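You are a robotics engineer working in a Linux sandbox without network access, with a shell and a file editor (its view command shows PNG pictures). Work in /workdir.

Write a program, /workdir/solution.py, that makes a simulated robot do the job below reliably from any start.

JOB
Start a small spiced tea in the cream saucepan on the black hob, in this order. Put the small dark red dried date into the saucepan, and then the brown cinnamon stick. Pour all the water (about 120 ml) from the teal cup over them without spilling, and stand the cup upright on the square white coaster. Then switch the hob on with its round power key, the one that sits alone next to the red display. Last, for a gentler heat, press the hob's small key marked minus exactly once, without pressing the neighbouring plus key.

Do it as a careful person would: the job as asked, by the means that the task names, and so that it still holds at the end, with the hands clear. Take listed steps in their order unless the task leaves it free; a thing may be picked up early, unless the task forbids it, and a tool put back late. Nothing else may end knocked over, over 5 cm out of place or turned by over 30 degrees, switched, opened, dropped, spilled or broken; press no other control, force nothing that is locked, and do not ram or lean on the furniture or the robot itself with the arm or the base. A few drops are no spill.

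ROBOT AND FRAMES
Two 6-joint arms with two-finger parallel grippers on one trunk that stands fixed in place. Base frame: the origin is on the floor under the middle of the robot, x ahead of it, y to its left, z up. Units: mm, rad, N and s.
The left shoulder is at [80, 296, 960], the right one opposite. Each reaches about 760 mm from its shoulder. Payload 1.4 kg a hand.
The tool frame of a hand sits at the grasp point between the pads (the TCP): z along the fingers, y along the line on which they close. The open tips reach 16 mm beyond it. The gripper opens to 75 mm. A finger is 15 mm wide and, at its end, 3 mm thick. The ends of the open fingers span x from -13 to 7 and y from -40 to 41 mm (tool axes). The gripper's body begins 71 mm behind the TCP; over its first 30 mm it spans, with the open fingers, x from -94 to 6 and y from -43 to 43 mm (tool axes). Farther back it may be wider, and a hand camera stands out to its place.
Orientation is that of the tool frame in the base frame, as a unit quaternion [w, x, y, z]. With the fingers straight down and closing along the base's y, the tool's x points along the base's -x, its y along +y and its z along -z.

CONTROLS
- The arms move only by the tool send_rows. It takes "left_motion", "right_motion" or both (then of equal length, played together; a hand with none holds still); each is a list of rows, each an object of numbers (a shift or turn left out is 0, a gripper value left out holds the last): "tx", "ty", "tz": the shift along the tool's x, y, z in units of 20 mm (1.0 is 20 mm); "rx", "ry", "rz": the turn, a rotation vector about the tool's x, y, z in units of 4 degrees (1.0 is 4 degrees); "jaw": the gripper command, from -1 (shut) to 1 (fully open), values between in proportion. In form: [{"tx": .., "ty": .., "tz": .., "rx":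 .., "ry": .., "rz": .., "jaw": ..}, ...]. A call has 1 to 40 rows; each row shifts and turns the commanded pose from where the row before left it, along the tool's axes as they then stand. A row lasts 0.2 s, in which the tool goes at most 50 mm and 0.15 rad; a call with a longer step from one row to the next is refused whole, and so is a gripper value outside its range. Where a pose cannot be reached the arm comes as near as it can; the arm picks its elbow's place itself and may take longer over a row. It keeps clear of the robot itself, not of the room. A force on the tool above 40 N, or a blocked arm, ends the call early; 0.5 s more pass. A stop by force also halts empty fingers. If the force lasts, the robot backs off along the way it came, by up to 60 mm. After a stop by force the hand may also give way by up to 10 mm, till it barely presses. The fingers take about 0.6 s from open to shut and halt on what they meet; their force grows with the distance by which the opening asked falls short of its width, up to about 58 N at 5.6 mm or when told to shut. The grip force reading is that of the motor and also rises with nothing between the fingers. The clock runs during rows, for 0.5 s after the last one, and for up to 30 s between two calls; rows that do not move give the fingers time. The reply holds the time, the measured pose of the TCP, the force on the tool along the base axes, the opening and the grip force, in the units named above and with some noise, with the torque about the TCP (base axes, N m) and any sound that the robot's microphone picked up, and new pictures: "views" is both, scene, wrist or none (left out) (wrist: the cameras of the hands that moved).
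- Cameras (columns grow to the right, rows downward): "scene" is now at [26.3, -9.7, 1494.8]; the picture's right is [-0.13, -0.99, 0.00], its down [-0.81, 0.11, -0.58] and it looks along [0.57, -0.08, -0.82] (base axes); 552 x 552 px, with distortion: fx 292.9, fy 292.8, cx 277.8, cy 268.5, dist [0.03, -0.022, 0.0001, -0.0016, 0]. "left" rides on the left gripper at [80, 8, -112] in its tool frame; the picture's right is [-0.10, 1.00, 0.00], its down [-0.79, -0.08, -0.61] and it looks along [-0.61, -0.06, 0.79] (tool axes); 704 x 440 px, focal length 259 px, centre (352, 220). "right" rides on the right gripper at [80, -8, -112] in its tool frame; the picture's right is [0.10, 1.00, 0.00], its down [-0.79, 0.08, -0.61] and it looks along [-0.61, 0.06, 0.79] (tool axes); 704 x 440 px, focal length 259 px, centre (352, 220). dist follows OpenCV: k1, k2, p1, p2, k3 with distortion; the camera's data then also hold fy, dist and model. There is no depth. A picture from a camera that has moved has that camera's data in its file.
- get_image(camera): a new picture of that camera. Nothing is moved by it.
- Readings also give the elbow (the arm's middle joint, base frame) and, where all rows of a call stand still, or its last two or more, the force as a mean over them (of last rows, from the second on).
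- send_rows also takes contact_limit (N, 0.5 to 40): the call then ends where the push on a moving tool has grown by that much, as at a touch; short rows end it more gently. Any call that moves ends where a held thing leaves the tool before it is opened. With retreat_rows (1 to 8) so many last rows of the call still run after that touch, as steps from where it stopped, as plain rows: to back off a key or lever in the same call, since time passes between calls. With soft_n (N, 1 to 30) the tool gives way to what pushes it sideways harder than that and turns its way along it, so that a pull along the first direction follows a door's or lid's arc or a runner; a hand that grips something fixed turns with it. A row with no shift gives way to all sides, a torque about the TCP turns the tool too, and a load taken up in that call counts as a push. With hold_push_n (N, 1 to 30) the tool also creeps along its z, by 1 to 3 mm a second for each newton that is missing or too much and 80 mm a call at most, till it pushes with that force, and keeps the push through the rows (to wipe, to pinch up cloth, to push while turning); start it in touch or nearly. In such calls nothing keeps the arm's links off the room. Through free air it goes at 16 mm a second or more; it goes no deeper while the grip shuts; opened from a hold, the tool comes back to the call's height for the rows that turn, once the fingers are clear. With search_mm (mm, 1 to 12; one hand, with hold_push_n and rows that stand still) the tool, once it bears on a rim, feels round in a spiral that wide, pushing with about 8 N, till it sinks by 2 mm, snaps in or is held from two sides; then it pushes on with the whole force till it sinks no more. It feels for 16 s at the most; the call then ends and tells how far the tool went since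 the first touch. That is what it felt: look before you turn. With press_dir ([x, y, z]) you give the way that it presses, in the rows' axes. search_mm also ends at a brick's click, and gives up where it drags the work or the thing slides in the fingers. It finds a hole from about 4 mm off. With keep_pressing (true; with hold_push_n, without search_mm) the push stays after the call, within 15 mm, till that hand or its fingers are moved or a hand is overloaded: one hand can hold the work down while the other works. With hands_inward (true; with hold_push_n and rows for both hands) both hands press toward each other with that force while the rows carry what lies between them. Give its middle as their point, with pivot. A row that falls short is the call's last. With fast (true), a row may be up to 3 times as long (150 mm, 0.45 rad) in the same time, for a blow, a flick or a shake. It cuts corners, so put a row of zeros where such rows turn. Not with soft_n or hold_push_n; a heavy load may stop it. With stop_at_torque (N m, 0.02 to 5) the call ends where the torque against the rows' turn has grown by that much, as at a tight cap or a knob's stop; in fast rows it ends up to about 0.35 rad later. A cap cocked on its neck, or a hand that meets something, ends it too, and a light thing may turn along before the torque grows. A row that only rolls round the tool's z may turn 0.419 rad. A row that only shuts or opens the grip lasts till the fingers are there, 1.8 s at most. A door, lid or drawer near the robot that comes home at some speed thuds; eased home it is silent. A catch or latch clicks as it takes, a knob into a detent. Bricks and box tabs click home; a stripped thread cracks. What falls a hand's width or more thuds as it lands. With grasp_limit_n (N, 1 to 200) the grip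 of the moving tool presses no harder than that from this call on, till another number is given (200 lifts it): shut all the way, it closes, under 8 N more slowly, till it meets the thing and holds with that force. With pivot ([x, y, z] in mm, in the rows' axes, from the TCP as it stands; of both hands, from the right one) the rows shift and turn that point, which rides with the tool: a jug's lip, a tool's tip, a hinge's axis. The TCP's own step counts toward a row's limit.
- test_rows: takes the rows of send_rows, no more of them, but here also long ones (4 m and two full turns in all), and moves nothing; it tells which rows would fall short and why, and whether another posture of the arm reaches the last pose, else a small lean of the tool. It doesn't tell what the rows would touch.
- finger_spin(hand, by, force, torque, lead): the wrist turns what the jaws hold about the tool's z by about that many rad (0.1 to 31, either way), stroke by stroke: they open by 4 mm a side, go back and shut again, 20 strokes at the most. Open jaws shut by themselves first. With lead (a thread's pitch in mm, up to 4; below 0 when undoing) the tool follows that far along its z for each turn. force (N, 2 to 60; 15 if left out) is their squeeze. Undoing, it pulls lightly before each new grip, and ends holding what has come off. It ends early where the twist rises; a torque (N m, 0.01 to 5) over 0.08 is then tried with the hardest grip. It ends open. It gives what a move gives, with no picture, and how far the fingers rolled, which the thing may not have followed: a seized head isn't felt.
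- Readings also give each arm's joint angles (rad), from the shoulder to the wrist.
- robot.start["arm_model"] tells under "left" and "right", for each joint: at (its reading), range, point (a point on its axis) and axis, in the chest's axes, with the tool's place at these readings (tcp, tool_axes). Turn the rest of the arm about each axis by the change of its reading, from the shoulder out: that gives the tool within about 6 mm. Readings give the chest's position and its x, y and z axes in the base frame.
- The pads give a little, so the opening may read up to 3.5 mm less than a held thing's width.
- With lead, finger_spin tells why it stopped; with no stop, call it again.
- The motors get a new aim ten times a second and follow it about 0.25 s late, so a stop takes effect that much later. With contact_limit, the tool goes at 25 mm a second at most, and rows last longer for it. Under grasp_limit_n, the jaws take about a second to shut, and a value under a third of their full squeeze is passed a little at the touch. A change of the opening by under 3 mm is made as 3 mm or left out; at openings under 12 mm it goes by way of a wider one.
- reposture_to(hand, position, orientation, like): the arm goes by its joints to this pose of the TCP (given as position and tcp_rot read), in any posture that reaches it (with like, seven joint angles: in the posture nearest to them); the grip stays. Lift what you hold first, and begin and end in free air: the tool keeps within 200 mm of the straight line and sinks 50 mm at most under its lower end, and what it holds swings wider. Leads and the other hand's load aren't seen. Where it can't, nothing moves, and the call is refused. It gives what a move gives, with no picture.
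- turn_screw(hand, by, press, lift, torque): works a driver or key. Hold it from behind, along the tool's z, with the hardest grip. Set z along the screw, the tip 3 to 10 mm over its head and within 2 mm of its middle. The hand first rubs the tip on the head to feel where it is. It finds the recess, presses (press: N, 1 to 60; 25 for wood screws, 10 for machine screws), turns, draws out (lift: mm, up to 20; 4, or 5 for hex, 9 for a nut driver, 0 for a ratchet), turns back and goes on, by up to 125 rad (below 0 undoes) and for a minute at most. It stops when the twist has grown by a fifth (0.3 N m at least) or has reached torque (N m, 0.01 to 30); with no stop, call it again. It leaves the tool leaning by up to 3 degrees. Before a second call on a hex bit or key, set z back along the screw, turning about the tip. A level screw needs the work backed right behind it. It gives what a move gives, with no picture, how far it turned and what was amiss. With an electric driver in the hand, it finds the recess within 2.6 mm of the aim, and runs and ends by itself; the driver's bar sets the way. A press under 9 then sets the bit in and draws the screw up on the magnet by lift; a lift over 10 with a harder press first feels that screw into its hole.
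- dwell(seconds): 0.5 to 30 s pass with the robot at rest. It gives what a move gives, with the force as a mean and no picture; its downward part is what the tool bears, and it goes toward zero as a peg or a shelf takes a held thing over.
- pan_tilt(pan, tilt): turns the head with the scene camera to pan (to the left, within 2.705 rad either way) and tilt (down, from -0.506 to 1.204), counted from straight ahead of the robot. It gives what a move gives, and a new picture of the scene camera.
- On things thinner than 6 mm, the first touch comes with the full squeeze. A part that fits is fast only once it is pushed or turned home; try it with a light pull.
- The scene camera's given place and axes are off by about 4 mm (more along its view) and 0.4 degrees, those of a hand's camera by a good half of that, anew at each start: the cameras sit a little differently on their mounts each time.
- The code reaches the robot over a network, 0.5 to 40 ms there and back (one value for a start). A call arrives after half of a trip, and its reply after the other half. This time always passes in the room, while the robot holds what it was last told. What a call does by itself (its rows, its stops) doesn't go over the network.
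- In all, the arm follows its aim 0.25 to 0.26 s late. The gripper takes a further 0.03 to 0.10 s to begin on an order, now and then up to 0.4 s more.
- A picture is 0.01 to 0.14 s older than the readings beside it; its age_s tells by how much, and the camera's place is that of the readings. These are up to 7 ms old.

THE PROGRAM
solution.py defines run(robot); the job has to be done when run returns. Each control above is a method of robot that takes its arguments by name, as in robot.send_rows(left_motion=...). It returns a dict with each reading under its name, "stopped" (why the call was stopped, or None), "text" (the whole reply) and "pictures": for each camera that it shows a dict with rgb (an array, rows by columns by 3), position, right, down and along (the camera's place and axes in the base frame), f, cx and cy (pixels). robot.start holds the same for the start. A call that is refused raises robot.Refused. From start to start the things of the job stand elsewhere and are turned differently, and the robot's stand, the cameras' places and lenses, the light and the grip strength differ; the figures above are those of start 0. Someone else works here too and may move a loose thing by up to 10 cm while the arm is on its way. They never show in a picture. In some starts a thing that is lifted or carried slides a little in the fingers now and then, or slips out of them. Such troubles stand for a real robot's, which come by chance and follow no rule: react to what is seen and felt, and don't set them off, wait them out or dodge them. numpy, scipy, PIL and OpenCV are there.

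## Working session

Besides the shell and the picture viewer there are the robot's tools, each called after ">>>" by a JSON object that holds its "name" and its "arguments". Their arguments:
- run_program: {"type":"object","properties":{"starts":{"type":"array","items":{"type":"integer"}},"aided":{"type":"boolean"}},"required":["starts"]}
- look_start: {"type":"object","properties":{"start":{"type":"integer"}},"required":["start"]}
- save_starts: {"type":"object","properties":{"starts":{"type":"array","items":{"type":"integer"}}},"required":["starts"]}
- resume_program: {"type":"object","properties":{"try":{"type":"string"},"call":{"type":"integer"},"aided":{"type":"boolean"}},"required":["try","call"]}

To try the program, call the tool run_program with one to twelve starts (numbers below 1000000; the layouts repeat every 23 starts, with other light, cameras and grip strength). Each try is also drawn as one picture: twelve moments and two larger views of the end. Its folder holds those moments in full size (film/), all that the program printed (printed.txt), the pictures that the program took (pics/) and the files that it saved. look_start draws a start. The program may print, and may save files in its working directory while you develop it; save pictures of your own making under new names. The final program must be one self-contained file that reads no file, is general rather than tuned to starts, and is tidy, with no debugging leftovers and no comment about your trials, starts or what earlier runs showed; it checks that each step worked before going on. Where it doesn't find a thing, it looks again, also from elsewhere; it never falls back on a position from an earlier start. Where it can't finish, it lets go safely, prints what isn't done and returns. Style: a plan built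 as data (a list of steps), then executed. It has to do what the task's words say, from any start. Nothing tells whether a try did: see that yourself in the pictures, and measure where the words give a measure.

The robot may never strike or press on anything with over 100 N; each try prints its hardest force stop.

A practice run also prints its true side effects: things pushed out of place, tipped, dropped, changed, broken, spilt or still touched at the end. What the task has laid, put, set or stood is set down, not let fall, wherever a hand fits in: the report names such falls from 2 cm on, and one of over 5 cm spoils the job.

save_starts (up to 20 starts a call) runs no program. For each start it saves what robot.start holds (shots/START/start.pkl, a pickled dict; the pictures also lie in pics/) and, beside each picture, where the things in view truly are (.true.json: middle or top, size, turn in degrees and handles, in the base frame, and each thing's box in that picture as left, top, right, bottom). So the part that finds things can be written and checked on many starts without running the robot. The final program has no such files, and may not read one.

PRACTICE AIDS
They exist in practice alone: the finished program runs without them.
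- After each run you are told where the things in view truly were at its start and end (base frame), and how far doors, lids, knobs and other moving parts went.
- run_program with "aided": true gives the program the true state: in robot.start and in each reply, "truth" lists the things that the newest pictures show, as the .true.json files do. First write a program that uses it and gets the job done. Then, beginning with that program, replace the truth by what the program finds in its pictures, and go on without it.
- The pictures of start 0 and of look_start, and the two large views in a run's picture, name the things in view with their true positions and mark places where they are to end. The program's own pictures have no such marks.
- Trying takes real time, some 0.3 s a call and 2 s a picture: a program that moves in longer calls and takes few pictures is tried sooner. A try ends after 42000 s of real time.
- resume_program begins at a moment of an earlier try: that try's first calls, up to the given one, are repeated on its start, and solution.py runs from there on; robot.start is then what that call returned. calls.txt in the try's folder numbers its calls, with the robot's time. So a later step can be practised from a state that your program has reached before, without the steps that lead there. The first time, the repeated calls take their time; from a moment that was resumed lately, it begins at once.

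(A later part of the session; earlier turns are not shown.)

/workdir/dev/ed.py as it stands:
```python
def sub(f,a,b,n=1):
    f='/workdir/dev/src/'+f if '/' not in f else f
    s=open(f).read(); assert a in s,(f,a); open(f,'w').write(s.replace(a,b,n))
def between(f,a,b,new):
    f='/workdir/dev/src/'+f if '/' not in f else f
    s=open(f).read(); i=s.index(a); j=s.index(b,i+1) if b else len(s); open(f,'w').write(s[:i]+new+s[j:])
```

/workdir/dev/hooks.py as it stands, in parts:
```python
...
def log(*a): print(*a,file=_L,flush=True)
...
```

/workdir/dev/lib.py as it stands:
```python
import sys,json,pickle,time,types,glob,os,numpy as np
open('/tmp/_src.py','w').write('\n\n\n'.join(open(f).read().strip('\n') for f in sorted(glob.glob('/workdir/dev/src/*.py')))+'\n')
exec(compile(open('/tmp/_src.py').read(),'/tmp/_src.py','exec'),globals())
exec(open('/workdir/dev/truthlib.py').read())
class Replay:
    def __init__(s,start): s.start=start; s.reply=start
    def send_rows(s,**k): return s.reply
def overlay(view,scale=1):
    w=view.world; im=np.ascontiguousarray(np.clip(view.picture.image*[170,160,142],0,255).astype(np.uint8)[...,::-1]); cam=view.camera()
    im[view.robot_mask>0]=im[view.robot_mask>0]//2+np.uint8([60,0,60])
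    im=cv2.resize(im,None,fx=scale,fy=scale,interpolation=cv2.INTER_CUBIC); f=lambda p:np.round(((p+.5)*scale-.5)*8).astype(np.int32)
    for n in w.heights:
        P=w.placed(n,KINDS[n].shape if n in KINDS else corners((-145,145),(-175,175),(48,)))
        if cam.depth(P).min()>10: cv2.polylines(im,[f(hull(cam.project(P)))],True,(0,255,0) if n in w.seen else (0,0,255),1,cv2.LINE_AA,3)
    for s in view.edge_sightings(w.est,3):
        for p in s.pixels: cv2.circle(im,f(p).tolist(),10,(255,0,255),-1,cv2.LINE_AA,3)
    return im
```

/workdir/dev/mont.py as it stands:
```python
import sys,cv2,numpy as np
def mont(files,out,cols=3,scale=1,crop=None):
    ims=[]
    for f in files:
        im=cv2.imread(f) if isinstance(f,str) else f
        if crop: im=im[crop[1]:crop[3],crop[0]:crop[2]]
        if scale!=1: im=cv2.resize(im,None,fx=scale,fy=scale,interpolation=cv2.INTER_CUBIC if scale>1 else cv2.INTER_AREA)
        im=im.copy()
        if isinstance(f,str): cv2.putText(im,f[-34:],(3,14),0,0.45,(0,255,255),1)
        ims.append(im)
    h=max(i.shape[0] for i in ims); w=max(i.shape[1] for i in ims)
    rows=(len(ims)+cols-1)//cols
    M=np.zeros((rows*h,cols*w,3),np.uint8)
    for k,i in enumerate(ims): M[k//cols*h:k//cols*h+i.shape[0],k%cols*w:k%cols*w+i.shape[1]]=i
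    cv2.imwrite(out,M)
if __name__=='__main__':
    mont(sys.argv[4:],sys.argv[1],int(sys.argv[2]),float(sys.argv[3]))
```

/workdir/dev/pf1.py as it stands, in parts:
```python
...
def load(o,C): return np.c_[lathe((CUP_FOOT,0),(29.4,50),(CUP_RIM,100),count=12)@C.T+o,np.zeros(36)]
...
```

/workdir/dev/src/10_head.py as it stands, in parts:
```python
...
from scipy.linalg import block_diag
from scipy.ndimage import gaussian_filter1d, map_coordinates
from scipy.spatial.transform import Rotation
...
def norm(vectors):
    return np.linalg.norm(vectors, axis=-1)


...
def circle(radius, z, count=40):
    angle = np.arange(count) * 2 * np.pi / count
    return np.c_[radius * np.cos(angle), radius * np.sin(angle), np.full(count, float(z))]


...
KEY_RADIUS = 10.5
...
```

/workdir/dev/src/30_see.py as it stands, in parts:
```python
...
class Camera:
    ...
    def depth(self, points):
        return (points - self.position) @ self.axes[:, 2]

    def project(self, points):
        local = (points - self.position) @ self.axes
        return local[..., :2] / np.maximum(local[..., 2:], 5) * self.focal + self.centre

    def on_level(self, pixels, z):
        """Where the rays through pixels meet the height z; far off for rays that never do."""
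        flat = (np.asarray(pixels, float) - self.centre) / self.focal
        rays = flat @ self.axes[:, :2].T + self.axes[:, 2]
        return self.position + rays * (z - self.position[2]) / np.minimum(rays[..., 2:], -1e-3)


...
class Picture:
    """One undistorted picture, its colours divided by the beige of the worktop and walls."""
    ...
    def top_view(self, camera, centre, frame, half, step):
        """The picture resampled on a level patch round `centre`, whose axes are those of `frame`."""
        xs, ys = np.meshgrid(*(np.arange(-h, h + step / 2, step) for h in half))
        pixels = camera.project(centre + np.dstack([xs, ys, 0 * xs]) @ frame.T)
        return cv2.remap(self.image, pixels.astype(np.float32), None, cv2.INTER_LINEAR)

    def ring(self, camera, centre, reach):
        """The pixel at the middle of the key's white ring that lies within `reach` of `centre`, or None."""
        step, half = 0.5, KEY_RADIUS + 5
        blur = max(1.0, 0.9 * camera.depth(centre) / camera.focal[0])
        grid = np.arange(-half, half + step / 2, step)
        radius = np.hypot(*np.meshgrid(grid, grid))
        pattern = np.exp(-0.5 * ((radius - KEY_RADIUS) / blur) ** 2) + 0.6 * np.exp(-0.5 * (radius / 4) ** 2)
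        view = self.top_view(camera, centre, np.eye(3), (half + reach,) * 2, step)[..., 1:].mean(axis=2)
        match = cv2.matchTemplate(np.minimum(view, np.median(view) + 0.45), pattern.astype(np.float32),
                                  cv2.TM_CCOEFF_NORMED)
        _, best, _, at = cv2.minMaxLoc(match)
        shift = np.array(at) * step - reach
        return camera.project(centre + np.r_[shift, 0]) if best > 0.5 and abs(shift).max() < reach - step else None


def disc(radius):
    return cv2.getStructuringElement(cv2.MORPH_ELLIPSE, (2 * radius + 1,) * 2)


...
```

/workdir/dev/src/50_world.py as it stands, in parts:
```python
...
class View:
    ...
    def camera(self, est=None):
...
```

```bash
cd /workdir && grep -v "search\|^      at" runs/011_start10/log.txt | cut -c1-230 | sed -n '11,100p' | sed -e 's/<carry_out//; s/<run//; s/ dat.* hob/ hob/; s/hob //g'
```

```text
   26.8 r grip<_key 2 {'grasp_limit_n': 200} [ 431    8 1038] w0.0 g44 F [-4 -5 -3] 
   30.0 r go<travel<close_in 12  [ 618 -201  875] w0.0 g44 F [-8 -1 -1] 
LOOK05 r look<watch<close_in z-6.0 hob? -3,-2/-0 shift [-0.1  0.4  2.2] 
LOOK06 s watch<close_in<_key z-5.8 -2,-2/-0  
   32.9 r go<close_in<_key 3  [ 637 -192  856] w0.0 g44 F [12  3  2] 
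   33.8 r go<close_in<_key 2  [ 630 -192  843] w0.0 g44 F [7 1 0] 
LOOK07 r look<watch<close_in z-6.7 hob? -2,-2/-0 shift [-1.2  0.9 -2.9] 
LOOK08 s watch<close_in<_key z-6.9 -2,-2/-0  
LOOK09 r look<shot<_key z-7.2 hob? -2,-1/-0 shift [ 0.7  0.1 -0.2] 
   37.7 r go<_key 4  [ 631 -192  812] w0.0 g44 F [2 0 2] 
   38.6 r go<_key 2  [ 632 -193  814] w0.0 g44 F [ 9  3 -1] 
   39.9 r _key 4  [ 631 -192  810] w0.0 g44 F [4 0 4]  heard: click
   pressed 1 tip [0.2 0.6 4.3] [('power key', 1.4), ('minus key', -0.0), ('plus key', -0.0)] : [0.201, 1.127, 0.0, 0.801, 0.731, 1.625, 0.026]
right_elbow: [313.0, -248.9, 1072.9]
right joints allow a turn about the tool's z of: [2.094, -2.094]
chest position: [-0.2, 0.0, 959.8]
chest axes: [[1.0, 0.0, 0.0001], [0.0, 1.0, 0.0], [-0.0001, 0.0, 1.0]]
head pan, tilt: [0.14, 0.974]
heard: click
   41.0 r go<_key 3  [ 628 -193  843] w0.0 g44 F [ 0  0 -3] 
LOOK10 r look<shot<_key z-7.2 hob? -2,-1/-0 shift [0.5 0.1 0.6] 
   43.2 r go<_key 4  [ 630 -193  813] w0.0 g43 F [-2 -1  2] 
   44.1 r go<_key 2  [ 630 -194  812] w0.0 g44 F [-6  0  1] 
   45.0 r go<_key 2  [ 630 -194  812] w0.0 g44 F [-3  1  2] 
   46.4 r _key 4  [ 630 -194  808] w0.0 g44 F [-1  0  9]  heard: click
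   pressed 4 tip [-0.1  0.9  6.5] [('power key', 1.4), ('minus key', -0.0), ('plus key', -0.0)] 
   47.7 r go<_key 4  [ 630 -198  846] w0.0 g44 F [ 1  0 -2] 
LOOK11 r look<shot<_key z-7.4 hob? -1,-1/-0 shift [ 0.6 -0.1  0.9] 
   49.9 r go<_key 4  [ 632 -192  813] w0.0 g44 F [-1 -1  1] 
   50.8 r go<_key 2  [ 632 -192  813] w0.0 g44 F [-6 -2 -1] 
   52.3 r _key 5  [ 631 -192  808] w0.0 g44 F [10  1  9]  heard: click
   pressed 8 tip [-0.4  0.   2.4] [('power key', 1.5), ('minus key', -0.0), ('plus key', -0.0)] 
   53.6 r go<_key 4  [ 622 -194  844] w0.0 g44 F [-1 -1 -1] 
LOOK12 r look<shot<_key z-4.0 -3,-1/-0 shift [2.  4.1 3.5] 
   55.4 r grip<_key 2 {'grasp_limit_n': 200} [ 622 -194  844] w0.0 g43 F [-4 -1 -3] 
   57.7 r go<travel<close_in 7  [486 -53 895] w0.0 g44 F [4 3 0] 
LOOK13 r look<watch<close_in z-4.1 -4,-0/-0 shift [-1.  -0.9  1.5] 
   59.9 r go<close_in<_key 4  [491 -53 848] w0.0 g44 F [0 0 2] 
   60.8 r go<close_in<_key 2  [492 -55 844] w0.0 g44 F [1 1 1] 
   61.7 r go<close_in<_key 2  [489 -55 837] w0.0 g44 F [2 0 1] 
LOOK14 r look<watch<close_in z-1.1 -4,0/-0 shift [ 1.5 -0.5 -0.7] 
LOOK15 r look<shot<_key z-1.0 -4,0/-0 shift [-0.1  0.3 -0.1] 
   64.7 r go<_key 3  [488 -51 818] w0.0 g44 F [4 2 2] 
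   65.6 r go<_key 2  [486 -51 814] w0.0 g44 F [-2 -2  2] 
   66.9 r _key 4  [486 -52 808] w0.0 g44 F [1 0 5]  heard: click
   pressed 1 tip [-1.7 -0.   2.7] [('power key', -0.0), ('minus key', 1.2), ('plus key', -0.0)] : [0.538, 0.939, 0.0, 1.127, 0.831, 1.604, 0.009]
right_elbow: [259.9, -181.0, 1116.1]
right joints allow a turn about the tool's z of: [2.094, -2.094]
chest position: [-0.2, 0.0, 959.8]
chest axes: [[1.0, 0.0, 0.0001], [0.0, 1.0, 0.0], [-0.0001, 0.0, 1.0]]
head pan, tilt: [0.14, 0.974]
heard: click
   68.0 r go<_key 3  [485 -53 844] w0.0 g44 F [ 0  0 -2] 
LOOK16 r look<shot<_key z-1.1 -4,1/-0 shift [-0.4  0.7  0.8] 
   70.3 r go<_key 4  [488 -53 816] w0.0 g44 F [0 0 1] 
   71.2 r go<_key 2  [488 -53 816] w0.0 g43 F [-1  0  2] 
   72.1 r go<_key 2  [489 -53 816] w0.0 g44 F [-1  0  2] 
   73.4 r _key 4  [488 -53 808] w0.0 g44 F [6 4 9]  heard: click
   pressed 4 tip [0.4 0.2 1.7] [('power key', -0.0), ('minus key', 1.4), ('plus key', -0.0)] 
   74.8 r go<_key 4  [486 -56 843] w0.0 g44 F [ 3  2 -2] 
LOOK17 r look<shot<_key z-0.9 -4,1/-0 shift [ 0.1 -0.1 -0.1] 
   77.0 r go<_key 4  [488 -52 815] w0.0 g44 F [0 0 2] 
   78.3 r _key 4  [488 -52 807] w0.0 g44 F [-4 -2 10]  heard: click
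   pressed 8 tip [-0.2  1.1  0.1] [('power key', -0.0), ('minus key', 1.4), ('plus key', -0.0)] 
   79.6 r go<_key 4  [485 -55 845] w0.0 g44 F [-6 -4 -2] 
LOOK18 r look<shot<_key z-0.9 -4,1/-0 shift [ 0.1 -0.1 -0.1] 
```

View /workdir/runs/011_start10/panel.jpg

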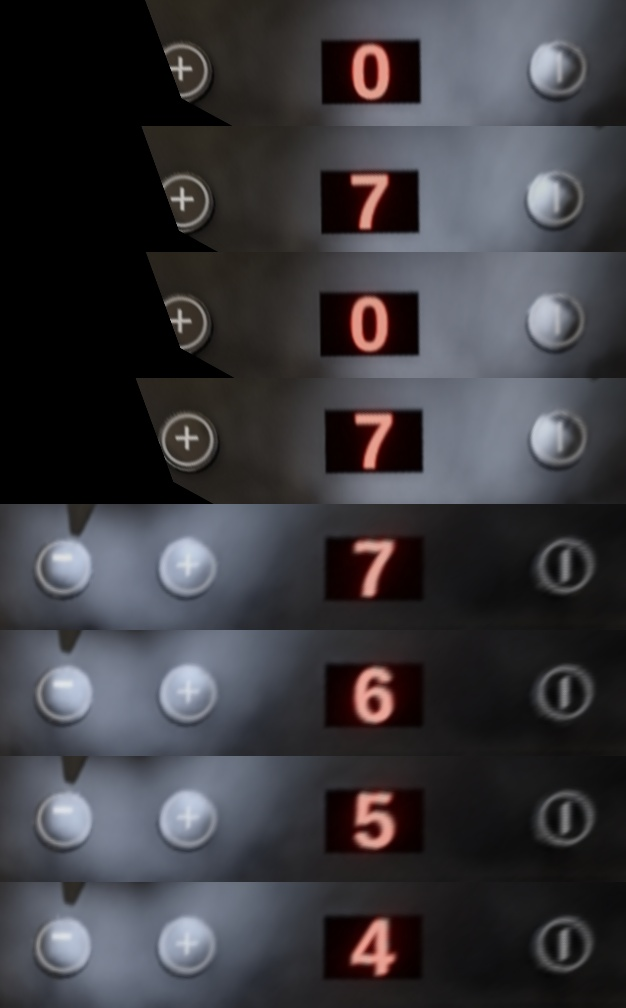

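```bash
cd /workdir/dev && df -h /workdir | tail -1; ls ../runs/011_start10/pics | head -8; python3 - <<'P'
from ed import *
between('30_see.py','    def ring(self','\n\ndef disc','''    def ring(self, camera, centre, reach):
        """The pixel at the middle of the light round key that lies within `reach` of `centre`, or None."""
        step, half = 0.5, KEY_RADIUS + 6
        blur = max(0.7, 0.5 * camera.depth(centre) / camera.focal[0])
        view = np.log(self.top_view(camera, centre, np.eye(3), (half + reach,) * 2, step)[..., 1:].mean(axis=2) + 0.15)
        slopes = np.dstack([gaussian_filter(view, blur / step, order=order) for order in ((0, 1), (1, 0))])
        slopes /= np.hypot(norm(slopes), 0.025 / blur)[..., None]
        offsets = np.dstack(np.meshgrid(*[np.arange(-half, half + step / 2, step)] * 2))
        radius = norm(offsets)[..., None] + 1e-6
        band = np.exp(-0.5 * ((radius - KEY_RADIUS - 1.3 * blur) / blur) ** 2)
        match = cv2.matchTemplate(slopes, (-offsets / radius * band / band.sum()).astype(np.float32), cv2.TM_CCORR)
        _, best, _, at = cv2.minMaxLoc(match)
        self.best = best
        shift = np.array(at) * step - reach
        return camera.project(centre + np.r_[shift, 0]) if best > 0.35 and abs(shift).max() < reach - step else None
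''')
sub('10_head.py','import gaussian_filter1d','import gaussian_filter, gaussian_filter1d')
sub('10_head.py','49.5)','50.0)',3)
P
cat > t8.py <<'P'
from lib import *
import cv2
from mont import mont
crops=[];sc=[]
def pic(f):
    d=json.load(open(f[:-4]+'.json')); d['rgb']=cv2.imread(f)[...,::-1]; return d
keys=np.array([[495,-57,790],[530,-92,790],[636,-198,790.]])
for f in sorted(glob.glob('../runs/011_start10/pics/*.png')+glob.glob('../runs/008_start10/pics/*.png')):
    d=pic(f)
    if 'f' not in d: print(d.keys()); break
    P=Picture(d); c=P.stated
    for k in keys:
        px=c.project(k)
        if c.depth(k)<50 or (px<25).any() or (px>P.size-25).any(): continue
        r=P.ring(c,k,25); at=k if r is None else c.on_level(r,790)
        im=np.ascontiguousarray(np.clip(P.top_view(c,at,np.eye(3),(20,20),0.5)*[170,160,142],0,255).astype(np.uint8)[...,::-1])
        if r is not None:
            for a in np.arange(8)*np.pi/4: cv2.circle(im,(int(round(40+27*np.cos(a))),int(round(40+27*np.sin(a)))),1,(0,255,0),-1)
        cv2.putText(im,'%.2f'%P.best,(0,10),0,.4,(0,255,255)); crops.append(im)
print(len(crops)); mont(crops[:112],'../view/m.jpg',16)
P
python3 t8.py
```

```text
/dev/vda        252G  1.9G   80G   3% /
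000_left.json
000_left.png
000_right.json
000_right.png
000_scene.json
000_scene.png
007_scene.json
007_scene.png
109
```

View /workdir/view/m.jpg

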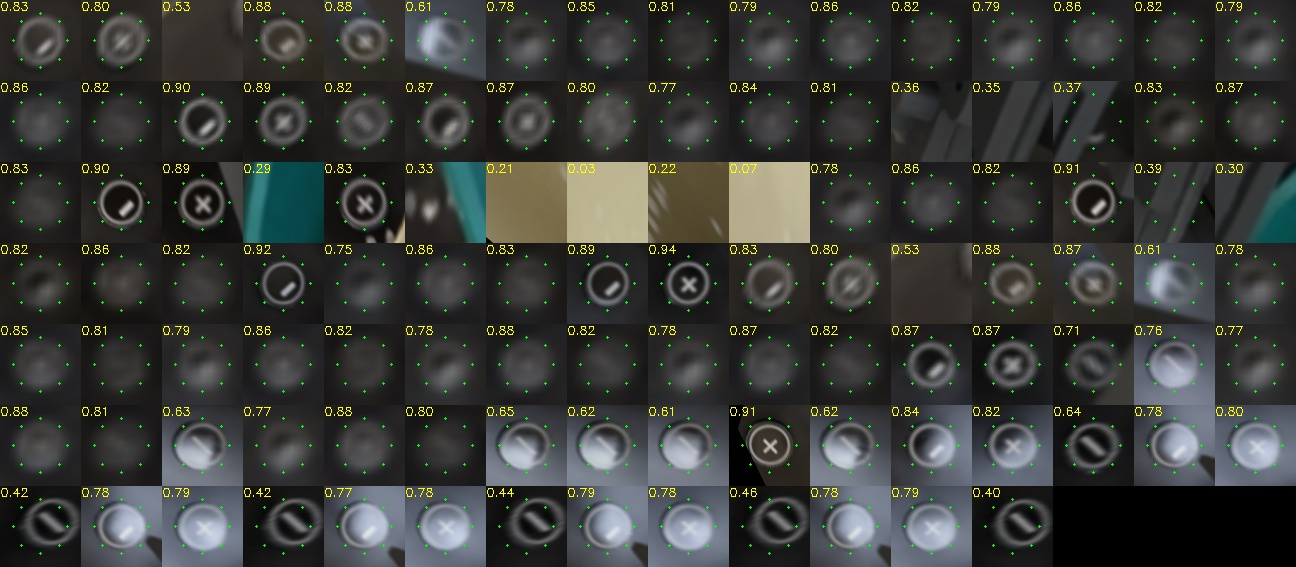

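```bash
cd /workdir && sed -i 's/        self.best = best\n//' dev/src/30_see.py && python3 - <<'P'
import sys; sys.path.insert(0,'dev')
from ed import *
sub('30_see.py',"        self.best = best\n","")
sub('30_see.py',"best > 0.35","best > 0.55")
P
grep -A1 " go<" runs/011_start10/log.txt | grep -v "^--" | paste - - | cut -c1-190 | sed -e 's/w0.0 g4.//; s/<[a-z_<]* / /' | head -19
```

```text
    1.8 l go 6  [ 389  222 1035] w75.0 g0 F [1 0 0] 	      at [ 389  221 1033] off [-0.6  0.1  3.1] 0.5deg gap 117/264 q [0.21 0.   1.63 1.04 1.57 0.2 ]
    5.8 l go 17  [ 152  538 1111] w75.0 g0 F [3 1 2] 	      at [ 153  540 1112] off [-0.1 -1.  -0.5] 0.3deg gap 25/347 q [-1.2  -0.36  1.66  1.2   1.57  0.  ]
    7.5 r go 6  [ 401 -300 1032] w75.0 g0 F [0 0 1] 	      at [ 401 -300 1030] off [1.4 0.1 2. ] 0.2deg gap 120/264 q [ 0.    0.03  1.62  1.05  1.58 -0.  ]
   11.1 r go 15  [ 151 -539 1112] w75.0 g0 F [ 0 -2  2] 	      at [ 152 -541 1112] off [-1.5  0.  -0.3] 0.3deg gap 25/347 q [-1.21 -0.36  1.66  1.19  1.57 -0.  ]
   19.9 r go 25  [ 414  -15 1034] w75.0 g0 F [0 0 0] 	      at [ 415  -17 1034] off [-3.5  0.8 -0.6] 0.4deg gap 204/270 q [0.54 0.61 0.84 1.37 1.38 0.7 ]
   24.6 r go 15  [ 430    8 1039] w75.0 g0 F [2 1 2] 	      at [ 426    1 1031] off [ 3.1  1.4 -0.6] 0.2deg gap 194/269 q [ 0.8   0.7   0.7   1.39  1.72 -0.7 ]
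   30.0 r go 12  [ 618 -201  875]  F [-8 -1 -1] 	      at [ 609 -206  867] off [-13.   -4.9 -19.3] 3.7deg gap 67/117 q [ 0.17  1.16  0.48  1.13  1.57 -0.  ]
   32.9 r go 3  [ 637 -192  856]  F [12  3  2] 	   33.8 r go<close_in<_key 2  [ 630 -192  843] w0.0 g44 F [7 1 0] 
      at [ 623 -202  835] off [ 1.3  0.5 -1.5] 0.2deg gap 35/85 q [0.17 1.13 0.68 0.9  1.57 0.  ]	   37.7 r go 4  [ 631 -192  812]  F [2 0 2] 
   38.6 r go 2  [ 632 -193  814]  F [ 9  3 -1] 	      at [ 623 -202  802] off [ 0.4 -0.4 -0.7] 0.3deg gap 3/53 q [0.17 1.15 0.78 0.78 1.57 0.  ]
   41.0 r go 3  [ 628 -193  843]  F [ 0  0 -3] 	      at [ 620 -202  830] off [-2.6 -0.1 -4.7] 0.7deg gap 31/81 q [0.17 1.12 0.71 0.88 1.57 0.  ]
   43.2 r go 4  [ 630 -193  813]  F [-2 -1  2] 	   44.1 r go<_key<carry_out 2  [ 630 -194  812] w0.0 g44 F [-6  0  1] 
   45.0 r go 2  [ 630 -194  812]  F [-3  1  2] 	      at [ 623 -201  804] off [-0.2  0.2  1.1] 0.1deg gap 5/55 q [0.17 1.14 0.79 0.78 1.57 0.  ]
   47.7 r go 4  [ 630 -198  846]  F [ 1  0 -2] 	      at [ 622 -203  833] off [-1.4 -1.9 -2. ] 0.5deg gap 34/84 q [ 0.17  1.12  0.71  0.88  1.57 -0.  ]
   49.9 r go 4  [ 632 -192  813]  F [-1 -1  1] 	   50.8 r go<_key<carry_out 2  [ 632 -192  813] w0.0 g44 F [-6 -2 -1] 
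      at [ 624 -201  802] off [ 0.8  0.3 -0.2] 0.3deg gap 4/54 q [0.17 1.14 0.8  0.76 1.57 0.  ]	   53.6 r go 4  [ 622 -194  844]  F [-1 -1 -1] 
      at [ 614 -203  831] off [-8.9 -1.7 -3.1] 0.8deg gap 33/83 q [ 0.17  1.08  0.79  0.85  1.57 -0.  ]	   57.7 r go 7  [486 -53 895]  F [4 3 0] 
      at [483 -59 889] off [-1.6  1.6 -1.6] 0.6deg gap 74/136 q [0.52 0.93 0.83 1.19 1.57 0.  ]	   59.9 r go 4  [491 -53 848]  F [0 0 2] 
   60.8 r go 2  [492 -55 844]  F [1 1 1] 	   61.7 r go<close_in<_key 2  [489 -55 837] w0.0 g44 F [2 0 1] 
```

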